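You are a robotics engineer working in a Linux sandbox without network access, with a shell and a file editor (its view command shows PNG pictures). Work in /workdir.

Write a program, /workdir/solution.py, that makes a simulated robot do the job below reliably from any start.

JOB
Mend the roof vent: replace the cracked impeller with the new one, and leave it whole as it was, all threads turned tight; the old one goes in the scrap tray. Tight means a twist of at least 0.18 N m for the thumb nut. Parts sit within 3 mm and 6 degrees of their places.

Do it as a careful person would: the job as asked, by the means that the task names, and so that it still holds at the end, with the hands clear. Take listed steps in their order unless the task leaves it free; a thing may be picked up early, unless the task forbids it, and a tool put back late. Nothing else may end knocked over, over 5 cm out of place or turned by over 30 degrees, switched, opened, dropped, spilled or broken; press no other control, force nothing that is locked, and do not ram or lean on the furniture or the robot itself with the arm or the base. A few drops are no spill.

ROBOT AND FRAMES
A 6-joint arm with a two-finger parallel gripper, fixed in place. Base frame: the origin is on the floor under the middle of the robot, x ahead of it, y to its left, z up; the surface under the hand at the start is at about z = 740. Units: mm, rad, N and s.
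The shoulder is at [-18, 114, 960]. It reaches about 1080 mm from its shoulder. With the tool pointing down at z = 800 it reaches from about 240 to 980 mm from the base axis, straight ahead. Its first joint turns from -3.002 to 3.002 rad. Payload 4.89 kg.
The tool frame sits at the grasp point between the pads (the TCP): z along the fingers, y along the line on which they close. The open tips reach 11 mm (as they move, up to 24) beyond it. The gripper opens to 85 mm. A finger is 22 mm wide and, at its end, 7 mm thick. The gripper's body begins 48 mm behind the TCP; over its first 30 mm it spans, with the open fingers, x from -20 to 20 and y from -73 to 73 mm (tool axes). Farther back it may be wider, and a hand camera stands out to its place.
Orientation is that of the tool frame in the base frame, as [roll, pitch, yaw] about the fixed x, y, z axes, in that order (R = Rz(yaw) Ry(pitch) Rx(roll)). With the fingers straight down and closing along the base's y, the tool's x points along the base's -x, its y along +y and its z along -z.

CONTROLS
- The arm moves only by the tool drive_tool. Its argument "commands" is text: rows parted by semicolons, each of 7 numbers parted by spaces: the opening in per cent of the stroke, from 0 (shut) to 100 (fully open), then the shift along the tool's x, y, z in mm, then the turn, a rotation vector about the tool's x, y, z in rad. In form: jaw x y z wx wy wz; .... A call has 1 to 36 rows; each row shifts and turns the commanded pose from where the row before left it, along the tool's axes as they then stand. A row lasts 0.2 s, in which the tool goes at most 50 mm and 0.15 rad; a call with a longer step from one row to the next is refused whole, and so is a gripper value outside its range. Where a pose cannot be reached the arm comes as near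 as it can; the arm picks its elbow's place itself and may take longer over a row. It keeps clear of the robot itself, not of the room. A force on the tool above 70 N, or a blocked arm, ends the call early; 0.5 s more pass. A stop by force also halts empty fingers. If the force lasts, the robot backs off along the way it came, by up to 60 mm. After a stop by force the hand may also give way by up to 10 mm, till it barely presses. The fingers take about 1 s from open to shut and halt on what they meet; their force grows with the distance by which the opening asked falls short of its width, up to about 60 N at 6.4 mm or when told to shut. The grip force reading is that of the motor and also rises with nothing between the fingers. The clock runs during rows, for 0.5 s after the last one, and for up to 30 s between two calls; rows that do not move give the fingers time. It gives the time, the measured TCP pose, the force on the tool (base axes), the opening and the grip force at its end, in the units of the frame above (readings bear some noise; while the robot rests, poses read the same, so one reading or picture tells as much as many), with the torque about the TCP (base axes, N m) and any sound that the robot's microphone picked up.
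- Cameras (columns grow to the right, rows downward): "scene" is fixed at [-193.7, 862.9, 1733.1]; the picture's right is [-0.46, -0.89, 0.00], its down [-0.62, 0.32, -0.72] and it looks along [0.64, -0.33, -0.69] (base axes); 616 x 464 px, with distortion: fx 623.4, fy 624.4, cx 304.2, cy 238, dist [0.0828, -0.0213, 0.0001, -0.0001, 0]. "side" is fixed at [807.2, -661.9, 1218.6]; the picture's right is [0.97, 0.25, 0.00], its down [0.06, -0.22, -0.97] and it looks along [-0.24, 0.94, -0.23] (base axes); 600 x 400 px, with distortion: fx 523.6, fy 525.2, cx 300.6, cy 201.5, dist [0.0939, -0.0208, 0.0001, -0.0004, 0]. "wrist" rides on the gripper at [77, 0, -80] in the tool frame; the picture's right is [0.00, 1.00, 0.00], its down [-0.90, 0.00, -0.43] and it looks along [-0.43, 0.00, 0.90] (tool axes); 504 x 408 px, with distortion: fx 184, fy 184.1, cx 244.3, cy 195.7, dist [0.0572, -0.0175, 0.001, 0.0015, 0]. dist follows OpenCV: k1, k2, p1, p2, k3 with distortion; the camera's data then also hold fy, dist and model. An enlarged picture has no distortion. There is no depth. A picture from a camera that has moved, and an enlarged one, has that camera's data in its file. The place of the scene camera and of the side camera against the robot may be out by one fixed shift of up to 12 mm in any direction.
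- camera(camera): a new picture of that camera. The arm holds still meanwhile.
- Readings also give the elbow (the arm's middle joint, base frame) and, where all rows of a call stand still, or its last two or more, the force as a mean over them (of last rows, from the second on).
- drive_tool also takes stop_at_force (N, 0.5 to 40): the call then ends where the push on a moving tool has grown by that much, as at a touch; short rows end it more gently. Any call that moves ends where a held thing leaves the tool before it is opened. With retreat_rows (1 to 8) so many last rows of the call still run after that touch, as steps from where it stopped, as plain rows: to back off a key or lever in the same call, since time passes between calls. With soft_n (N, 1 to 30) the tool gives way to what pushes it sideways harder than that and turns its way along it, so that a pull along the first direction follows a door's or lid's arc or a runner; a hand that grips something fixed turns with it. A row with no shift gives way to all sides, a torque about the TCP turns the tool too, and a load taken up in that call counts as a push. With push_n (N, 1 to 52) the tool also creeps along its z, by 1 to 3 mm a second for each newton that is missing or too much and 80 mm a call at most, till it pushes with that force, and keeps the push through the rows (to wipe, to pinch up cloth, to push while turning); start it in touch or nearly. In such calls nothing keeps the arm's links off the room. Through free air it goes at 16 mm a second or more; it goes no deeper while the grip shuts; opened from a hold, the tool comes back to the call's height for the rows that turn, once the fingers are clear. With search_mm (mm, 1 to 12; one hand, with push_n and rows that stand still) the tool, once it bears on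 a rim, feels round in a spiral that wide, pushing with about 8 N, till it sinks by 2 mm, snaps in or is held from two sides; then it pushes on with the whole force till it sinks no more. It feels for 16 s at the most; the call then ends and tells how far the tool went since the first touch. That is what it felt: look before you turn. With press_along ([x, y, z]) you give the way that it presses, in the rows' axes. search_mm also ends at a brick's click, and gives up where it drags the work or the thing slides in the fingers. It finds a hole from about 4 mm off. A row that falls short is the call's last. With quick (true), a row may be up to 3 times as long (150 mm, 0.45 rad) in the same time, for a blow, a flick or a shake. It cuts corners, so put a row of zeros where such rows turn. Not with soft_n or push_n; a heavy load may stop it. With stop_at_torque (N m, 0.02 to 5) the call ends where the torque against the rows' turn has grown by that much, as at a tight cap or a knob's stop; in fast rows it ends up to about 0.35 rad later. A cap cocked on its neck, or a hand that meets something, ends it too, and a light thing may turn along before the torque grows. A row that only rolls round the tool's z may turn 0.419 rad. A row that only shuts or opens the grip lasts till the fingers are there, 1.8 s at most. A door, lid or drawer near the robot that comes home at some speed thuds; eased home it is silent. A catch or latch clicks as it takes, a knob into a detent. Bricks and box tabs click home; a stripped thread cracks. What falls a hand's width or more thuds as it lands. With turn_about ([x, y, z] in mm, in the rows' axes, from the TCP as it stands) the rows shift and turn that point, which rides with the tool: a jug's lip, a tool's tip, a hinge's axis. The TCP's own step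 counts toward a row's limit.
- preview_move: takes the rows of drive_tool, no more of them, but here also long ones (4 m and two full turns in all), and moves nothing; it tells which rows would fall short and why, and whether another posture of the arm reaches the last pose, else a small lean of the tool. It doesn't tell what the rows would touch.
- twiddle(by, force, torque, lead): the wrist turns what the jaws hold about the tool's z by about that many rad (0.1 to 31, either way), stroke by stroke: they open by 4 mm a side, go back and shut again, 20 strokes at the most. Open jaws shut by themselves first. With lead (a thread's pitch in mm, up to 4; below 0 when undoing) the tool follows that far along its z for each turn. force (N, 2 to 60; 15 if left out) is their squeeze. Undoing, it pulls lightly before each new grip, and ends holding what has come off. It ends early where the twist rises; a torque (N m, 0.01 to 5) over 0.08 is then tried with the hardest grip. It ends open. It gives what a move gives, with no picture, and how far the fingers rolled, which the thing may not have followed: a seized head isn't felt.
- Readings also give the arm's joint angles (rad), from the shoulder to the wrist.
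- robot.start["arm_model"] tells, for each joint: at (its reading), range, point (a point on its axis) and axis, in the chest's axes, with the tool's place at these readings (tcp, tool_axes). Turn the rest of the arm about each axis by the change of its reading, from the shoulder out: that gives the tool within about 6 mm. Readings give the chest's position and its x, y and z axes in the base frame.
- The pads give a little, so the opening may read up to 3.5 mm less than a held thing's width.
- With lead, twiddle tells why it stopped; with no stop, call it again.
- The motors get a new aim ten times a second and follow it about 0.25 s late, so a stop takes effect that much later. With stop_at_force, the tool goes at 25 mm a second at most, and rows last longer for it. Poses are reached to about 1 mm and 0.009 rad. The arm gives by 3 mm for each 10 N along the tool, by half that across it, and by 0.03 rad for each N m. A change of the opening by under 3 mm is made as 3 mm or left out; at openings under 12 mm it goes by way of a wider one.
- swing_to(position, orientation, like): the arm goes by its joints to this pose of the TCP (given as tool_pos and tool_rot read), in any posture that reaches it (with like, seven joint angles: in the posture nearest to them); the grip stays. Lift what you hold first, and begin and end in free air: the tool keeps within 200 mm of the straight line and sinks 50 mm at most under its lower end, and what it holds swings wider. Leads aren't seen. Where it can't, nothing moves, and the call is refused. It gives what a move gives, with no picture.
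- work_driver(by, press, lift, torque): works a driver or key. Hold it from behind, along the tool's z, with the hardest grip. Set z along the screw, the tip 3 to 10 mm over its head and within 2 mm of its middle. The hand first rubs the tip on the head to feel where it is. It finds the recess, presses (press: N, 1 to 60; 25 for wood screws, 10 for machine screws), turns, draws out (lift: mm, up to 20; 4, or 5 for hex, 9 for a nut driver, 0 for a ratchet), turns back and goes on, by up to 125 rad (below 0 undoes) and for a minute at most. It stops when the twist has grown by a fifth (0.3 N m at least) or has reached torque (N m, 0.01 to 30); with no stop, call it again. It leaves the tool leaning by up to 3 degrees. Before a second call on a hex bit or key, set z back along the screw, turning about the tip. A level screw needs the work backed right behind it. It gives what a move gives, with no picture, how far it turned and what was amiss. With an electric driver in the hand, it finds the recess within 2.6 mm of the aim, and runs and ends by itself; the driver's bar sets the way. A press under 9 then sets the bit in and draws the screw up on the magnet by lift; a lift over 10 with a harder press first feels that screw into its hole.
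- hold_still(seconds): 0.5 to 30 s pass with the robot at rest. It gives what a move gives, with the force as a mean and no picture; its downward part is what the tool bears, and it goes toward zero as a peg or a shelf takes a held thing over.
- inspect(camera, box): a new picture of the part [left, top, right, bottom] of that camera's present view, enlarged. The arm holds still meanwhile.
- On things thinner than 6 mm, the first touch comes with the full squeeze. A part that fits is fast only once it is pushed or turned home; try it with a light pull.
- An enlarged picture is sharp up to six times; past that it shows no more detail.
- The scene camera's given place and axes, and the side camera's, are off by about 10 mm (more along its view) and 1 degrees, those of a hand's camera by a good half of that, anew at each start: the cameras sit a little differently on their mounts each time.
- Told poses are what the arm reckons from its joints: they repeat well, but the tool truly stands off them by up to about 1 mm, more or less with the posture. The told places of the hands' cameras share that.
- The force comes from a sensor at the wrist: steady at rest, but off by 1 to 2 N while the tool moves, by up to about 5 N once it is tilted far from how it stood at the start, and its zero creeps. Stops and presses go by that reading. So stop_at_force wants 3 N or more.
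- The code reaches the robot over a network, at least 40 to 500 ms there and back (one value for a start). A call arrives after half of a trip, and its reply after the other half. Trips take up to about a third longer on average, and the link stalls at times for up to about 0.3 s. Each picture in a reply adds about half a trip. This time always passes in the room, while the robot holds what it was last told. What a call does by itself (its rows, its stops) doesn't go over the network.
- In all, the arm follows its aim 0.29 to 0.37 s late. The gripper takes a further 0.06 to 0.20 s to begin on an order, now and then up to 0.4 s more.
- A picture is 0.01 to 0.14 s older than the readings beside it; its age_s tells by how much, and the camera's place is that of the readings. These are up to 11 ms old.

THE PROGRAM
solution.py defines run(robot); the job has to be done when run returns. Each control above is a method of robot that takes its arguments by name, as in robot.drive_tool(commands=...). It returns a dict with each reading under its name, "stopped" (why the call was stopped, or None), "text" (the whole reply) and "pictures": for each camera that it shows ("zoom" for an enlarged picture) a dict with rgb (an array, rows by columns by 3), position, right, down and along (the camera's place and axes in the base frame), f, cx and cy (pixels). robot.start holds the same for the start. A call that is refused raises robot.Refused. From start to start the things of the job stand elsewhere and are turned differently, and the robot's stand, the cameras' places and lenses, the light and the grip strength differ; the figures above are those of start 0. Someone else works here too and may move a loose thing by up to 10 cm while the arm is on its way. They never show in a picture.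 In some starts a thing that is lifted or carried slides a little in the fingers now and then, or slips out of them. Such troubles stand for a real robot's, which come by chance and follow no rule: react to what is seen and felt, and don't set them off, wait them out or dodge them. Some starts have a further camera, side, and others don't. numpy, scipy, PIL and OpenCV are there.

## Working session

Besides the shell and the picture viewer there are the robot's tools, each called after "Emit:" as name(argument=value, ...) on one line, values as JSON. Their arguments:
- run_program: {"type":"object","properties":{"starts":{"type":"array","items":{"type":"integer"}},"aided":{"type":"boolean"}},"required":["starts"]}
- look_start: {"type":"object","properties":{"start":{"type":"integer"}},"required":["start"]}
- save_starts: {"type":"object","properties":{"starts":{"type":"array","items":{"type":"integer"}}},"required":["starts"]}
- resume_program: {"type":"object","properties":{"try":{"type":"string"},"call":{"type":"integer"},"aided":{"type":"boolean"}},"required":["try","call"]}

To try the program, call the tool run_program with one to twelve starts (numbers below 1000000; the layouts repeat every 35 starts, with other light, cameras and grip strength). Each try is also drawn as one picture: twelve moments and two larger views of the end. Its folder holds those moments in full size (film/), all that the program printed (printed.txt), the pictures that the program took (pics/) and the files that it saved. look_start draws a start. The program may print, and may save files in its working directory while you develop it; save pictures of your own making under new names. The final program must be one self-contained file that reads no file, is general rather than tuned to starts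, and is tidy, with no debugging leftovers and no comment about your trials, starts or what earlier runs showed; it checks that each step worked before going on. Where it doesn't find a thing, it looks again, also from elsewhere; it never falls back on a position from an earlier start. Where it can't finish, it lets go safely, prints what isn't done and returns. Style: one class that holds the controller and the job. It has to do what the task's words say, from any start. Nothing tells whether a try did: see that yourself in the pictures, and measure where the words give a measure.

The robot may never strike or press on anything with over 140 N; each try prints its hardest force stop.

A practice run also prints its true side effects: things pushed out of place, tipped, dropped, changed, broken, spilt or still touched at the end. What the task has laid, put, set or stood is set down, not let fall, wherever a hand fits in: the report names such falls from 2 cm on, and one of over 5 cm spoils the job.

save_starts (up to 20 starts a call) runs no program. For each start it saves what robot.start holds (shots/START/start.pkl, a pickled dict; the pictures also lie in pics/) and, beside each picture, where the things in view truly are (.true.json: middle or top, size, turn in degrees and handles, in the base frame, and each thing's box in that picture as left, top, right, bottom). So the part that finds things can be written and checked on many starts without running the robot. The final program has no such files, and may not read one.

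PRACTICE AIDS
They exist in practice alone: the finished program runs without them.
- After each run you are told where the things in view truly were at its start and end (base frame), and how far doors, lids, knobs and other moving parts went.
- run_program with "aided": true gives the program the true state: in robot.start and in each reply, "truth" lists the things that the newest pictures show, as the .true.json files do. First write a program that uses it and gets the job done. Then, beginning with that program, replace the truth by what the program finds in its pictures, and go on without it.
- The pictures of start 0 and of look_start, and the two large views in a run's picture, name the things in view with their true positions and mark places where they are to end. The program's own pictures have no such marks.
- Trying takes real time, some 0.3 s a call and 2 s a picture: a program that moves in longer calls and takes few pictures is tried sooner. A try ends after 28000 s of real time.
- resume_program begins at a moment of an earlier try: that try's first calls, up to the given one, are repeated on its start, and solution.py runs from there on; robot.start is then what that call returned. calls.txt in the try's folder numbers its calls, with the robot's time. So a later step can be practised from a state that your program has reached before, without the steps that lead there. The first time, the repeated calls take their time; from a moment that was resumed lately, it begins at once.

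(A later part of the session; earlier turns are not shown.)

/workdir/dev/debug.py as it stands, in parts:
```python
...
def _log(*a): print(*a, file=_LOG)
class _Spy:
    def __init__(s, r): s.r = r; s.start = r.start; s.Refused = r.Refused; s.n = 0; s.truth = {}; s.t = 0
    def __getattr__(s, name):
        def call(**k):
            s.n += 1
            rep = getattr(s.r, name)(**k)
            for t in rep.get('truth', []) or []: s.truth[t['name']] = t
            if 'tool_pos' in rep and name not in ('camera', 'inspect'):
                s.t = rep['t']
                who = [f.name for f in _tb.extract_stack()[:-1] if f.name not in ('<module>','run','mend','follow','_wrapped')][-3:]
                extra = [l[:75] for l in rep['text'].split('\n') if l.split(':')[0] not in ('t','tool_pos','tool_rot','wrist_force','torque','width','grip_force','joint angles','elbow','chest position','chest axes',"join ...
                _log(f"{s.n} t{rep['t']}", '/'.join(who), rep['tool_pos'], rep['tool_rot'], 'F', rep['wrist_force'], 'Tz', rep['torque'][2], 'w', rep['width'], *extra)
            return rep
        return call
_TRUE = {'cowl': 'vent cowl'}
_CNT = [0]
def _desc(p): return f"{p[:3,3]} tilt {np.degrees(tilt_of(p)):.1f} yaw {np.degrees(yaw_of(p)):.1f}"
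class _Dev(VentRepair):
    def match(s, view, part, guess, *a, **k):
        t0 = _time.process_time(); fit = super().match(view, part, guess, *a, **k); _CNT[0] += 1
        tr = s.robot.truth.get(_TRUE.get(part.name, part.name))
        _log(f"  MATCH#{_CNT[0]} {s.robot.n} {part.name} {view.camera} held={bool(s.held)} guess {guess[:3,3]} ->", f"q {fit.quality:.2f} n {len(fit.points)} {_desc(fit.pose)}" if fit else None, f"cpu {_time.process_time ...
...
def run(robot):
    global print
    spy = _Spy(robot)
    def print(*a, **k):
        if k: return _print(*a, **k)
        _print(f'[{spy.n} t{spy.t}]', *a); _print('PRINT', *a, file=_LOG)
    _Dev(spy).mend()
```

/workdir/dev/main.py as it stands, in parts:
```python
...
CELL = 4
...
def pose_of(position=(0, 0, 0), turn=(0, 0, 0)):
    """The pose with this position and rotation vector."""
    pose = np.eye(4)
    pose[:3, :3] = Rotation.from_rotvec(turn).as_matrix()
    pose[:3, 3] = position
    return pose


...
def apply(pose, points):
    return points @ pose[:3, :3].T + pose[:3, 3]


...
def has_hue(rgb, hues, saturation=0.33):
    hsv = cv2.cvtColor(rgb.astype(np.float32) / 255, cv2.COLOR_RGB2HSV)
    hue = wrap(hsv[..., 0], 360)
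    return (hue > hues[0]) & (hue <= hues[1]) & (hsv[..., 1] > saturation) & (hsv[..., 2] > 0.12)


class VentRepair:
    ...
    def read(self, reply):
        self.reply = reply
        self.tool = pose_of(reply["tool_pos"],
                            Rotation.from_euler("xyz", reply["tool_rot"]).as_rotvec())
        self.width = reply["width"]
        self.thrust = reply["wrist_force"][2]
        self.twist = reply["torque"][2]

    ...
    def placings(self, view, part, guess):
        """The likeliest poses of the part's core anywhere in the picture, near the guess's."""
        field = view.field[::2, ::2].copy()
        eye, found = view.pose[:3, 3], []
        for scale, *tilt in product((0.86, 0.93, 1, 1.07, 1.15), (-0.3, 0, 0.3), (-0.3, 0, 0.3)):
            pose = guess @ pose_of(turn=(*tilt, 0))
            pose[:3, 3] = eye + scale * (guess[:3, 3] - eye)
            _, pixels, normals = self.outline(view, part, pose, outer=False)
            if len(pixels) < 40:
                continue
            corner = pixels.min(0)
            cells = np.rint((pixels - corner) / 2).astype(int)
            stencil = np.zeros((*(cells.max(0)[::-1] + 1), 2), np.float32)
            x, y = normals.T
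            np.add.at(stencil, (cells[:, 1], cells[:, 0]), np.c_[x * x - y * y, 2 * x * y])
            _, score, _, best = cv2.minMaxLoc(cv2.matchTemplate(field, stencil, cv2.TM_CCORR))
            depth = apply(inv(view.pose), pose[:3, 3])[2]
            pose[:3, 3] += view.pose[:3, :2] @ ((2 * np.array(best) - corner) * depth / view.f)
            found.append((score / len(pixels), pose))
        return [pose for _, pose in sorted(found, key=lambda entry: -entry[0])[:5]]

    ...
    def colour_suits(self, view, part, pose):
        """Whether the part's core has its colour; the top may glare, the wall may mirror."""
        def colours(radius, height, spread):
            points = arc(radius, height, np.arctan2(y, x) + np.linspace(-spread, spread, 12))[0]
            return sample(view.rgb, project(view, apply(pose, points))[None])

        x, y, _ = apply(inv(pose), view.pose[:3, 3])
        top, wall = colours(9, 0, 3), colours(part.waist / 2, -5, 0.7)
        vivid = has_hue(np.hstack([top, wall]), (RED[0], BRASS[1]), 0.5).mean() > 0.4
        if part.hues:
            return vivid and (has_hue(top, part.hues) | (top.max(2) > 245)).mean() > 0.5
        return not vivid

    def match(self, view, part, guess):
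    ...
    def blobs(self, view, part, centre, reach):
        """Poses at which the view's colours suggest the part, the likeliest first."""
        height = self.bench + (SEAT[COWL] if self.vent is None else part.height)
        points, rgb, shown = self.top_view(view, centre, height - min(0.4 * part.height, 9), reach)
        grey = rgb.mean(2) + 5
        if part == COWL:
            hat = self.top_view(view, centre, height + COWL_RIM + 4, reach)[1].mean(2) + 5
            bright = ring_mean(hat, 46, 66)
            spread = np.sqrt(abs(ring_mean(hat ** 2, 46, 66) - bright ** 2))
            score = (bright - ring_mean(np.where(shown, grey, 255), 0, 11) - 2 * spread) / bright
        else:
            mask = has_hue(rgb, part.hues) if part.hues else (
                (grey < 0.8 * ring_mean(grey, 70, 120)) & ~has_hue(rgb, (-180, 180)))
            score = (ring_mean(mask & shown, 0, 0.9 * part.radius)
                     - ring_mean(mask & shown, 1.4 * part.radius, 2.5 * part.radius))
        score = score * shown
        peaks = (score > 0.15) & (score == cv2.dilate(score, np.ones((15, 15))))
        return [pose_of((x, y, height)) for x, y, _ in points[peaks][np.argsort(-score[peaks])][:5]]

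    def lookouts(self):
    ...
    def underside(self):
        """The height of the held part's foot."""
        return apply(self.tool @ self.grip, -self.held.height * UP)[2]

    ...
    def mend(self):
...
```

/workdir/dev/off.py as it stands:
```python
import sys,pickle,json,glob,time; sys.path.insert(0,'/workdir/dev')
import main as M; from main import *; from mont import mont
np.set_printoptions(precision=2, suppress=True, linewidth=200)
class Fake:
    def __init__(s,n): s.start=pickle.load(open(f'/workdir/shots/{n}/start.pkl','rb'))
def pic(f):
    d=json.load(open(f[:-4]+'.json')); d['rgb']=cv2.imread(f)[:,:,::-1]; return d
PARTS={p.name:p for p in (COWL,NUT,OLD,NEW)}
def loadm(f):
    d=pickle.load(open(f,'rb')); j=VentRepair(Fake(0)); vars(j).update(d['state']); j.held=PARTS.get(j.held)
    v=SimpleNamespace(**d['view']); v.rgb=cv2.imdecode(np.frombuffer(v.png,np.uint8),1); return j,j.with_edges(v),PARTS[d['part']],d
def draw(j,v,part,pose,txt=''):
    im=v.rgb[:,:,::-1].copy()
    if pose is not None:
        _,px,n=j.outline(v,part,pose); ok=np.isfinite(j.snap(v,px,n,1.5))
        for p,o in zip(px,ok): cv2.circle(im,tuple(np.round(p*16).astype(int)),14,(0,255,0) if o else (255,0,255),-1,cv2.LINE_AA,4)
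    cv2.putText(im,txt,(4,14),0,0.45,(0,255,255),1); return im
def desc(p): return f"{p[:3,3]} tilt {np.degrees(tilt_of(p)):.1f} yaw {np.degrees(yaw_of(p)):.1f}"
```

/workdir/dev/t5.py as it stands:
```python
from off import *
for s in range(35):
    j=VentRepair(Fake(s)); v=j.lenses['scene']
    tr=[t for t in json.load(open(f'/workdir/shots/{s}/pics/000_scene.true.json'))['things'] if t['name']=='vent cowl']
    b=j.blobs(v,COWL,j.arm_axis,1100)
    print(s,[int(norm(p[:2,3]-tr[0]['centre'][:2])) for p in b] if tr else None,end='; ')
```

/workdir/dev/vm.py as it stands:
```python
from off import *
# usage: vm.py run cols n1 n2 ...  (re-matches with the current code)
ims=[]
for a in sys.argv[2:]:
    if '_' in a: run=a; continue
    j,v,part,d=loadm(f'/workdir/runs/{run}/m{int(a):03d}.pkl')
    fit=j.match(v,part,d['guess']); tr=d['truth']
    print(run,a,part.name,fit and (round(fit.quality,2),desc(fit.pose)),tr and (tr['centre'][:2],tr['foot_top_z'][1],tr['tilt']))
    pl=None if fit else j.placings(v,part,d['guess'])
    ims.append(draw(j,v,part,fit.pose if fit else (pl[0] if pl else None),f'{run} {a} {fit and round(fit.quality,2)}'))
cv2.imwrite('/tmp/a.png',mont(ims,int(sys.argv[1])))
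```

```bash
cd /workdir; grep -B5 -A12 'Setback' runs/020_start4/log.txt | cut -c1-235; echo ------; grep -B7 -A10 'Setback' runs/020_start12/log.txt | cut -c1-235; grep -h GRIP runs/020*/log.txt | awk '{print}' | cut -c1-130 | python3 -c "
import sys,re
for l in sys.stdin:
    v=[float(x) for x in re.findall(r'-?\d+\.?\d*(?:e-?\d+)?',l)]
    if max(map(abs,v[3:6]))>1.3 or max(map(abs,v[6:9]))>1.5: print(l,end='')"
```

```text
30 t59.0 grasp/close_on/jaws [703.8, 611.0, 876.5] [3.138, 0.0, -2.536] F [0.1, 0.5, 0.5] Tz 0.05 w 29.7
31 t60.4 take/pull_off/rest [703.8, 611.0, 876.5] [3.138, 0.0, -2.536] F [-0.1, 0.2, 0.5] Tz 0.05 w 29.7
32 t62.3 take/pull_off/nudge [703.8, 611.0, 876.5] [3.138, 0.0, -2.536] F [-1.4, -2.0, -18.0] Tz 0.06 w 29.7
33 t64.2 take/pull_off/nudge [704.1, 611.1, 891.4] [-3.14, 0.002, -2.536] F [-0.1, 0.3, -0.9] Tz 0.0 w 29.7 heard: pop
34 t65.5 take/rise/move [703.4, 611.4, 927.4] [-3.14, 0.002, -2.536] F [-0.2, 0.3, -0.2] Tz 0.0 w 0.0 stopped in row 5: the held thing left the tool; the commanded pose is now t
PRINT Setback: the cowl slipped out of the fingers
35 t67.0 let_go/rise/move [703.4, 611.4, 927.4] [-3.14, 0.002, -2.536] F [0.1, 0.3, 0.0] Tz 0.0 w 0.0
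36 t68.6 bring/find/jaws [703.4, 611.4, 927.4] [-3.14, 0.002, -2.536] F [-0.4, 0.5, -0.2] Tz -0.01 w 45.8
37 t70.1 examine/travel/move [703.7, 611.5, 922.6] [-3.14, 0.002, -2.536] F [0.3, 0.6, 0.0] Tz 0.02 w 45.8
  MATCH#10 38 cowl wrist held=False guess [703.34 611.53 873.  ] -> q 0.93 n 177 [703.41 611.48 873.93] tilt 0.1 yaw -0.0 cpu 0.2 TRUE [703.0, 612.0] 874.0 tilt 0 yaw -44.0
PRINT Taking the cowl again
39 t72.0 take/grasp/move [703.8, 611.6, 905.6] [-3.14, 0.002, -2.536] F [-0.3, -0.1, -0.2] Tz 0.02 w 45.8
40 t74.9 take/grasp/feel [703.7, 611.7, 877.5] [-3.14, 0.002, -2.536] F [0.3, 0.1, 0.2] Tz 0.02 w 45.8
41 t76.4 grasp/close_on/jaws [703.8, 611.7, 877.7] [3.141, 0.002, -2.536] F [0.1, -0.2, 0.2] Tz 0.01 w 29.0
42 t77.8 take/pull_off/rest [703.8, 611.7, 877.7] [3.141, 0.002, -2.536] F [0.3, -0.1, 0.4] Tz 0.02 w 29.0
43 t79.7 take/pull_off/nudge [703.6, 611.7, 884.6] [-3.14, 0.002, -2.536] F [-0.1, 0.0, -1.4] Tz -0.01 w 29.0
44 t81.6 take/rise/move [703.0, 611.5, 927.6] [-3.14, 0.002, -2.536] F [0.0, 0.4, -1.8] Tz 0.0 w 29.0
45 t85.3 park/travel/move [560.4, 431.3, 873.2] [3.14, 0.002, -2.632] F [0.1, 0.0, -1.1] Tz 0.02 w 29.0
--
128 t232.5 unscrew/resists/nudge [703.5, 611.4, 851.2] [-3.142, -0.002, 0.167] F [0.1, 0.7, -0.2] Tz 0.01 w 27.3
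129 t233.8 unscrew/resists/nudge [703.4, 611.4, 852.6] [-3.142, -0.002, 0.167] F [0.3, 0.5, -0.1] Tz 0.01 w 27.3
130 t235.1 unscrew/resists/nudge [703.3, 611.7, 854.4] [-3.142, 0.0, 0.167] F [0.2, 0.6, -0.5] Tz 0.0 w 27.3
131 t236.7 take/rise/move [703.0, 610.8, 865.8] [-3.142, -0.002, 0.167] F [0.0, -0.1, -0.6] Tz -0.01 w 27.3
132 t241.3 park/travel/move [550.3, 578.3, 866.0] [3.138, 0.0, -1.993] F [0.3, 0.0, -0.5] Tz 0.01 w 0.0 heard: thud stopped in row 20: the held thing left the tool; the commanded pose is now 
PRINT Setback: the thumb nut slipped out of the fingers
133 t242.8 let_go/rise/move [550.3, 578.3, 866.0] [3.138, 0.0, -1.993] F [0.1, 0.1, 0.0] Tz 0.0 w 0.0
134 t244.3 bring/find/jaws [550.3, 578.3, 866.0] [3.138, 0.0, -1.993] F [0.6, 0.0, 0.0] Tz 0.0 w 44.1
135 t246.7 examine/travel/move [550.5, 578.3, 810.9] [-3.136, 0.0, -2.45] F [0.3, 0.6, 0.5] Tz 0.03 w 44.4
  MATCH#14 136 thumb nut wrist held=False guess [550.32 578.14 753.  ] -> q 0.97 n 144 [563.84 580.98 752.26] tilt 0.5 yaw -174.3 cpu 0.2 TRUE [564.0, 581.0] 753.0 tilt 0 yaw 4.0
137 t248.6 examine/travel/move [563.5, 581.0, 811.1] [-3.137, 0.0, -2.459] F [-0.3, -0.3, 0.2] Tz 0.01 w 44.4
  MATCH#15 138 thumb nut wrist held=False guess [563.43 580.72 753.01] -> q 0.93 n 141 [563.82 581.04 752.77] tilt 0.6 yaw 0.0 cpu 0.2 TRUE [564.0, 581.0] 753.0 tilt 0 yaw 4.0
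==== BRING cracked impeller scrap call 138
139 t250.6 let_go/rise/move [563.8, 581.0, 863.9] [3.138, 0.0, -2.459] F [0.2, 0.7, 0.0] Tz 0.0 w 44.4
140 t251.6 bring/find/jaws [563.8, 581.0, 863.8] [3.138, 0.0, -2.459] F [-0.1, 0.4, 0.1] Tz -0.01 w 44.4
141 t254.1 examine/travel/move [703.5, 611.0, 866.4] [3.14, 0.003, -2.536] F [-0.2, 0.5, 0.1] Tz 0.0 w 44.4
  MATCH#16 142 cracked impeller wrist held=False guess [703.67 611.15 814.  ] -> q 0.70 n 195 [703.29 611.13 814.32] tilt 0.2 yaw 26.4 cpu 2.0 TRUE [705.0, 611.0] 814.0 tilt 0 yaw -45.0
  TRAY True [831.67 467.15 740.  ] tilt 0.0 yaw 45.8 [831.0, 470.0, 744.0]
------
36 t69.0 take/pull_off/nudge [667.4, 577.7, 897.9] [3.138, 0.0, -2.543] F [-0.5, 0.1, -1.3] Tz 0.01 w 29.2 heard: pop
37 t70.6 take/rise/move [667.3, 577.8, 927.9] [3.138, 0.0, -2.543] F [-0.7, -0.2, -1.6] Tz 0.01 w 29.2
38 t74.3 park/travel/move [543.7, 381.8, 873.0] [3.138, 0.004, -2.691] F [-0.2, -0.3, -0.7] Tz 0.03 w 29.2
  MATCH#10 39 cowl wrist held=True guess [543.35 381.78 869.15] -> q 0.89 n 149 [543.34 381.78 869.55] tilt 0.3 yaw -8.4 cpu 0.2 TRUE [544.0, 381.0] 870.0 tilt 0 yaw -53.0
  GRIP cowl pos [0.35 0.13 3.45] change [ 0.02  0.01 -0.4 ] rot [-0.01  0.03  0.  ]
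40 t76.2 park/set_down/move [543.7, 381.8, 872.7] [3.138, 0.004, -2.691] F [-0.2, -0.3, -0.5] Tz 0.03 w 29.2
41 t78.5 park/set_down/feel [543.6, 381.7, 848.8] [3.14, 0.004, -2.691] F [-2.0, -1.5, 7.7] Tz 0.02 w 0.0 stopped in row 8: the force on the tool changed by as much as was asked; th
PRINT Setback: the cowl slipped out of the fingers
42 t79.5 let_go/rise/move [543.6, 381.7, 861.5] [3.138, 0.004, -2.691] F [-0.2, -0.1, 0.0] Tz 0.01 w 0.0 stopped in row 3: the held thing left the tool; the commanded pose is now t
PRINT Setback: the arm was stopped: stopped in row 3: the held thing left the tool; the commanded pose is now the measured one
43 t81.0 let_go/rise/move [543.9, 381.8, 863.7] [3.138, 0.004, -2.691] F [0.2, 0.3, -0.1] Tz 0.02 w 0.0
44 t82.7 bring/find/jaws [543.9, 381.9, 863.7] [3.138, 0.004, -2.691] F [-0.2, 0.1, -0.1] Tz 0.01 w 45.9
45 t84.2 examine/travel/move [543.3, 381.7, 874.6] [3.138, 0.004, -2.691] F [-0.2, -0.2, -0.4] Tz 0.0 w 45.9
  MATCH#11 46 cowl wrist held=False guess [543.24 381.67 824.9 ] -> q 0.96 n 176 [552.26 386.64 824.73] tilt 0.1 yaw -8.4 cpu 0.2 TRUE [552.0, 386.0] 825.0 tilt 0 yaw -51.0
47 t86.1 examine/travel/move [551.7, 387.0, 873.7] [-3.14, -0.004, -2.691] F [-0.7, -0.2, -0.3] Tz 0.02 w 45.9
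  MATCH#12 48 cowl wrist held=False guess [552.26 386.64 824.73] -> q 0.96 n 178 [552.19 386.68 824.58] tilt 0.1 yaw -8.4 cpu 0.2 TRUE [552.0, 386.0] 825.0 tilt 0 yaw -51.0
==== BRING thumb nut park call 48
49 t88.0 let_go/rise/move [551.7, 387.0, 873.7] [-3.14, -0.004, -2.691] F [-0.8, -0.1, -0.2] Tz 0.01 w 45.9
50 t90.6 survey/travel/move [559.1, 473.6, 1019.7] [-3.138, 0.0, -2.576] F [-0.5, -0.4, -0.1] Tz 0.02 w 45.9
  TRAY False [795.89 441.42 739.9 ] tilt 0.0 yaw 45.8 [795.0, 435.0, 744.0]
--
  MATCH#19 163 new impeller wrist held=False guess [501.89 643.42 777.9 ] -> q 0.89 n 226 [497.95 656.64 778.04] tilt 0.2 yaw -35.2 cpu 0.5 TRUE [500.0, 657.0] 778.0 tilt 0 yaw 37.0
164 t288.3 examine/travel/move [497.8, 656.5, 830.9] [3.14, 0.0, -2.327] F [-0.2, 0.2, 0.3] Tz 0.0 w 44.8
  MATCH#20 165 new impeller wrist held=False guess [497.95 656.64 778.04] -> q 0.92 n 225 [498.16 657.08 777.41] tilt 0.1 yaw -35.3 cpu 0.5 TRUE [500.0, 657.0] 778.0 tilt 0 yaw 37.0
166 t290.5 take/grasp/move [498.5, 657.3, 809.2] [3.14, 0.0, -2.327] F [0.2, -0.5, 0.0] Tz 0.01 w 44.8
167 t293.1 take/grasp/feel [498.4, 656.9, 785.4] [3.14, 0.0, -2.327] F [-0.2, -0.7, 0.2] Tz 0.02 w 44.8
168 t294.8 grasp/close_on/jaws [498.5, 656.9, 785.4] [3.14, 0.0, -2.327] F [-0.3, -0.7, 0.3] Tz 0.02 w 27.8
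169 t296.4 take/rise/move [498.2, 657.0, 886.0] [3.14, 0.0, -2.327] F [-0.2, -0.5, -0.5] Tz 0.02 w 0.0 stopped in row 6: the held thing left the tool; the commanded pose is now t
PRINT Setback: the new impeller slipped out of the fingers
170 t297.9 let_go/rise/move [498.3, 657.0, 885.9] [3.14, 0.0, -2.327] F [0.1, -0.3, -0.5] Tz 0.0 w 0.0
171 t300.0 bring/find/jaws [498.3, 657.0, 886.0] [3.14, 0.0, -2.327] F [-0.1, -0.2, -0.4] Tz 0.01 w 44.4
172 t301.8 examine/travel/move [498.2, 656.7, 830.6] [3.14, 0.0, -2.327] F [-0.2, -0.5, 0.4] Tz 0.03 w 44.4
  MATCH#21 173 new impeller wrist held=False guess [497.86 657.18 777.9 ] -> None cpu 1.9 TRUE [454.0, 605.0] 778.0 tilt 0 yaw -7.0
174 t307.3 lookouts/travel/move [603.1, 515.3, 979.9] [3.136, 0.004, -2.558] F [0.0, -0.2, -0.3] Tz 0.01 w 44.4
  MATCH#22 176 new impeller wrist held=False guess [459.86 595.18 777.9 ] -> None cpu 1.9 TRUE [454.0, 605.0] 778.0 tilt 0 yaw -7.0
  MATCH#23 177 new impeller wrist held=False guess [459.86 599.18 777.9 ] -> None cpu 1.9 TRUE [454.0, 605.0] 778.0 tilt 0 yaw -7.0
  MATCH#24 178 new impeller wrist held=False guess [783.86 427.18 777.9 ] -> None cpu 1.9 TRUE [454.0, 605.0] 778.0 tilt 0 yaw -7.0
  MATCH#25 179 new impeller wrist held=False guess [483.86 923.18 777.9 ] -> None cpu 1.9 TRUE [454.0, 605.0] 778.0 tilt 0 yaw -7.0
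180 t318.2 lookouts/travel/move [578.2, 671.8, 939.6] [-3.141, 0.0, -2.386] F [0.4, -0.6, -0.4] Tz 0.01 w 44.4
  GRIP cracked impeller pos [0.41 0.61 3.02] change [ 0.13  0.67 -4.76] rot [ 0.04  0.36 -4.56]
  GRIP thumb nut pos [-0.21  0.64 15.14] change [-0.22  1.21  2.19] rot [ 0.14 -0.07 -0.  ]
  GRIP cracked impeller pos [-0.04 -0.    8.41] change [ 0.29 -0.16  0.43] rot [ 0.24  0.54 -3.34]
  GRIP new impeller pos [ 0.11  0.23 11.02] change [-0.06  0.97  2.42] rot [0.05 0.37 0.86]
  GRIP cowl pos [0.3  0.22 9.04] change [0.2  0.57 4.21] rot [-0.06 -0.21 -0.  ]
  GRIP cracked impeller pos [0.31 0.58 7.82] change [0.09 0.5  0.57] rot [ 0.2   0.32 -4.7 ]
  GRIP thumb nut pos [-0.93  0.09 12.84] change [-1.62 -0.57  0.58] rot [ 0.1   0.26 -0.  ]
  GRIP cowl pos [-0.06  0.69  9.29] change [0.04 0.51 5.09] rot [-0.05  0.17  0.  ]
  GRIP thumb nut pos [-0.11  0.8  13.83] change [-0.21  1.47 -0.02] rot [-0.21  0.41  0.  ]
  GRIP cowl pos [0.56 0.04 8.2 ] change [0.18 0.05 3.73] rot [-0.23  0.23  0.  ]
```

```bash
cd /workdir/dev; python3 vm.py 3 020_start12 21 22 26 020_start4 16 14 10
```

```text
020_start12 21 new impeller None ([454.0, 605.0], 778.0, 0)
020_start12 22 new impeller None ([454.0, 605.0], 778.0, 0)
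020_start12 26 new impeller (np.float64(0.88), '[451.87 606.04 777.1 ] tilt 0.3 yaw -6.7') ([454.0, 605.0], 778.0, 0)
020_start4 16 cracked impeller (np.float64(0.7), '[703.29 611.13 814.32] tilt 0.2 yaw 26.4') ([705.0, 611.0], 814.0, 0)
020_start4 14 thumb nut (np.float64(0.97), '[563.84 580.98 752.26] tilt 0.5 yaw -174.3') ([564.0, 581.0], 753.0, 0)
020_start4 10 cowl (np.float64(0.93), '[703.41 611.48 873.93] tilt 0.1 yaw -0.0') ([703.0, 612.0], 874.0, 0)
```

View /tmp/a.png

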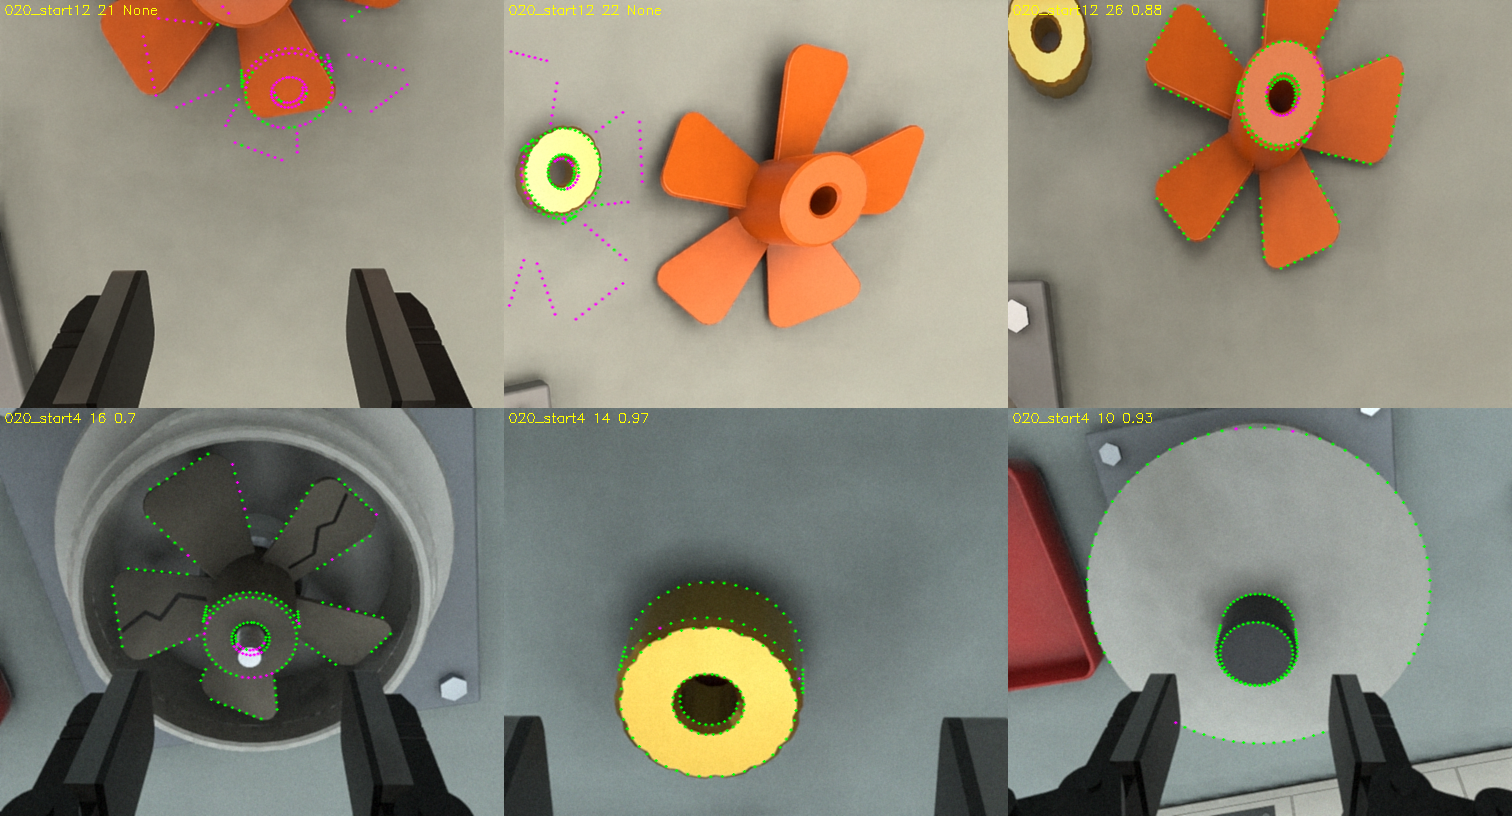

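```bash
cd /workdir; cat > dev/ed.py <<'EOF'
class Ed:
    def __init__(s,f='/workdir/dev/main.py'): s.f=f; s.s=open(f).read()
    def rep(s,a,b):
        assert s.s.count(a)==1,(s.s.count(a),a); s.s=s.s.replace(a,b)
    def block(s,a,b,new):
        i=s.s.index(a); k=s.s.index(b,i+1); s.s=s.s[:i]+new+s.s[k:]
    def save(s): open(s.f,'w').write(s.s)
EOF
python3 - <<'EOF'
import sys; sys.path.insert(0,'dev')
from ed import Ed
e=Ed()
e.rep('''        if part.hues:
            return vivid and (has_hue(top, part.hues) | (top.max(2) > 245)).mean() > 0.5
        return not vivid
''','''        if not part.hues:
            return not vivid
        top_suits = has_hue(top, part.hues, 0.1) | (top.min(2) > 225)
        return vivid and max(top_suits.mean(), has_hue(wall, part.hues).mean()) > 0.5
''')
e.rep('''            _, score, _, best = cv2.minMaxLoc(cv2.matchTemplate(field, stencil, cv2.TM_CCORR))
            depth = apply(inv(view.pose), pose[:3, 3])[2]
            pose[:3, 3] += view.pose[:3, :2] @ ((2 * np.array(best) - corner) * depth / view.f)
            found.append((score / len(pixels), pose))
''','''            scores = cv2.matchTemplate(field, stencil, cv2.TM_CCORR) / len(pixels)
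            depth = apply(inv(view.pose), pose[:3, 3])[2]
            for _ in range(3):
                _, score, _, best = cv2.minMaxLoc(scores)
                shift = view.pose[:3, :2] @ ((2 * np.array(best) - corner) * depth / view.f)
                if self.colour_suits(view, part, pose_of(shift) @ pose):
                    found.append((score, pose_of(shift) @ pose))
                    break
                cv2.circle(scores, best, max(stencil.shape) // 2, 0, -1)
''')
e.rep('''        score = score * shown
        peaks = (score > 0.15) & (score == cv2.dilate(score, np.ones((15, 15))))
        return [pose_of((x, y, height)) for x, y, _ in points[peaks][np.argsort(-score[peaks])][:5]]
''','''        score, guesses = cv2.GaussianBlur(score * shown, (0, 0), 1), []
        while len(guesses) < 4 and score.max() > 0.15:
            cell = cv2.minMaxLoc(score)[3]
            guesses.append(pose_of((*points[cell[::-1]][:2], height)))
            cv2.circle(score, cell, (part.radius + 20) // CELL, 0, -1)
        return guesses
''')
e.save()
e=Ed('dev/debug.py')
e.rep('''            s.n += 1
            rep = getattr(s.r, name)(**k)
''','''            s.n += 1
            rep = None
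            job = s.job
            if DROP and name == 'drive_tool' and job and job.held and s.drops < MAXDROP and _tb.extract_stack()[-3].name == 'move' and job.underside() > job.bench - 5:
                rows = k['commands'].split('; ')
                hit = np.nonzero(s.rng.random(len(rows)) < DROP[job.held.name])[0]
                if len(hit):
                    s.drops += 1; i = hit[0]
                    rows = rows[:i] + ['%.1f ' % ((job.held.waist + 12) / .85) + r.split(' ', 1)[1] for r in rows[i:i + 4]]
                    s.r.drive_tool(commands='; '.join(rows)); s.n += 1
                    s.r.drive_tool(commands='0 0 0 0 0 0 0;0 0 0 0 0 0 0' if 0 else '%.1f 0 0 0 0 0 0' % ((job.held.waist + 12) / .85)); s.n += 1
                    rep = dict(s.r.camera(camera='scene')); rep.update(s.r.hold_still(seconds=1.0)); s.n += 1
                    rep.update(width=0.0, stopped='injected: the held thing left the tool')
                    tr = [t for t in s.r.camera(camera='wrist').get('truth', []) if t['name'] == _TRUE.get(job.held.name, job.held.name)]; s.n += 1
                    print('DROP', job.held.name, 'tool rel', np.round(np.array(rep['tool_pos']) - job.vent), '->', [(np.round(t['centre'] - job.vent).tolist(), t['tilt']) for t in tr])
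            if rep is None: rep = getattr(s.r, name)(**k)
''')
e.rep("s.truth = {}; s.t = 0","s.truth = {}; s.t = 0; s.job = None; s.drops = 0; s.rng = np.random.default_rng([SALT] + [abs(int(10 * x)) for x in r.start['tool_pos']] + [int(r.start['pictures']['scene']['f'] * 10)] if 'pictures' in r.start and 'scene' in r.start['pictures'] else 1)")
e.rep("class _Spy:","DROP = None; MAXDROP = 5; SALT = 1\n#OPTS\nclass _Spy:")
e.rep("    _Dev(spy).mend()","    spy.job = _Dev(spy)\n    try: spy.job.mend()\n    except RuntimeError as e: print('FAILED', e)")
e.save()
EOF
cat > dev/build.sh <<'EOF'
cd /workdir; python3 - "$1" <<'EOP'
import sys,ast
s=open('dev/main.py').read()+open('dev/debug.py').read().replace('#OPTS',sys.argv[1]); ast.parse(s); open('solution.py','w').write(s)
EOP
EOF
cd dev; python3 vm.py 3 020_start12 22 26; python3 t5.py; cd ..; sh dev/build.sh "DROP={'cowl':.02,'thumb nut':.025,'cracked impeller':.03,'new impeller':.04}"
```

```text
020_start12 22 new impeller (np.float64(0.9), '[451.85 605.67 777.56] tilt 0.2 yaw -6.7') ([454.0, 605.0], 778.0, 0)
020_start12 26 new impeller (np.float64(0.88), '[451.87 606.04 777.1 ] tilt 0.3 yaw -6.7') ([454.0, 605.0], 778.0, 0)
0 [1343, 28, 233, 421]; 1 [7, 132, 396]; 2 [40, 161, 393, 387]; 3 [16, 1113, 222, 952]; 4 [16, 268, 518, 463]; 5 [30, 186, 745]; 6 [0, 249, 728, 295]; 7 [315, 9, 738, 503]; 8 [1, 147, 335, 596]; 9 [20, 457, 252, 975]; 10 [25, 249, 420]; 11 [33, 86, 348, 945]; 12 [28, 267, 803, 430]; 13 [300, 23, 678, 547]; 14 [7, 511, 500]; 15 [15, 495, 280, 857]; 16 [7, 179, 366]; 17 [38, 1301, 263, 769]; 18 [19, 216, 608, 438]; 19 [4, 246, 488, 467]; 20 [34, 125, 408, 504]; 21 [14, 527, 228, 488]; 22 [16, 300, 843, 668]; 23 [39, 232, 1176, 1088]; 24 [1645, 27, 1751, 1260]; 25 [4, 506, 103, 350]; 26 [7, 100, 367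]; 27 [11, 108, 315]; 28 [15, 1140, 456, 230]; 29 [17, 222, 500, 489]; 30 [21, 530, 277, 601]; 31 [8, 176]; 32 [30, 116, 586, 419]; 33 [7, 125, 340, 424]; 34 [16, 91, 296]; 
```

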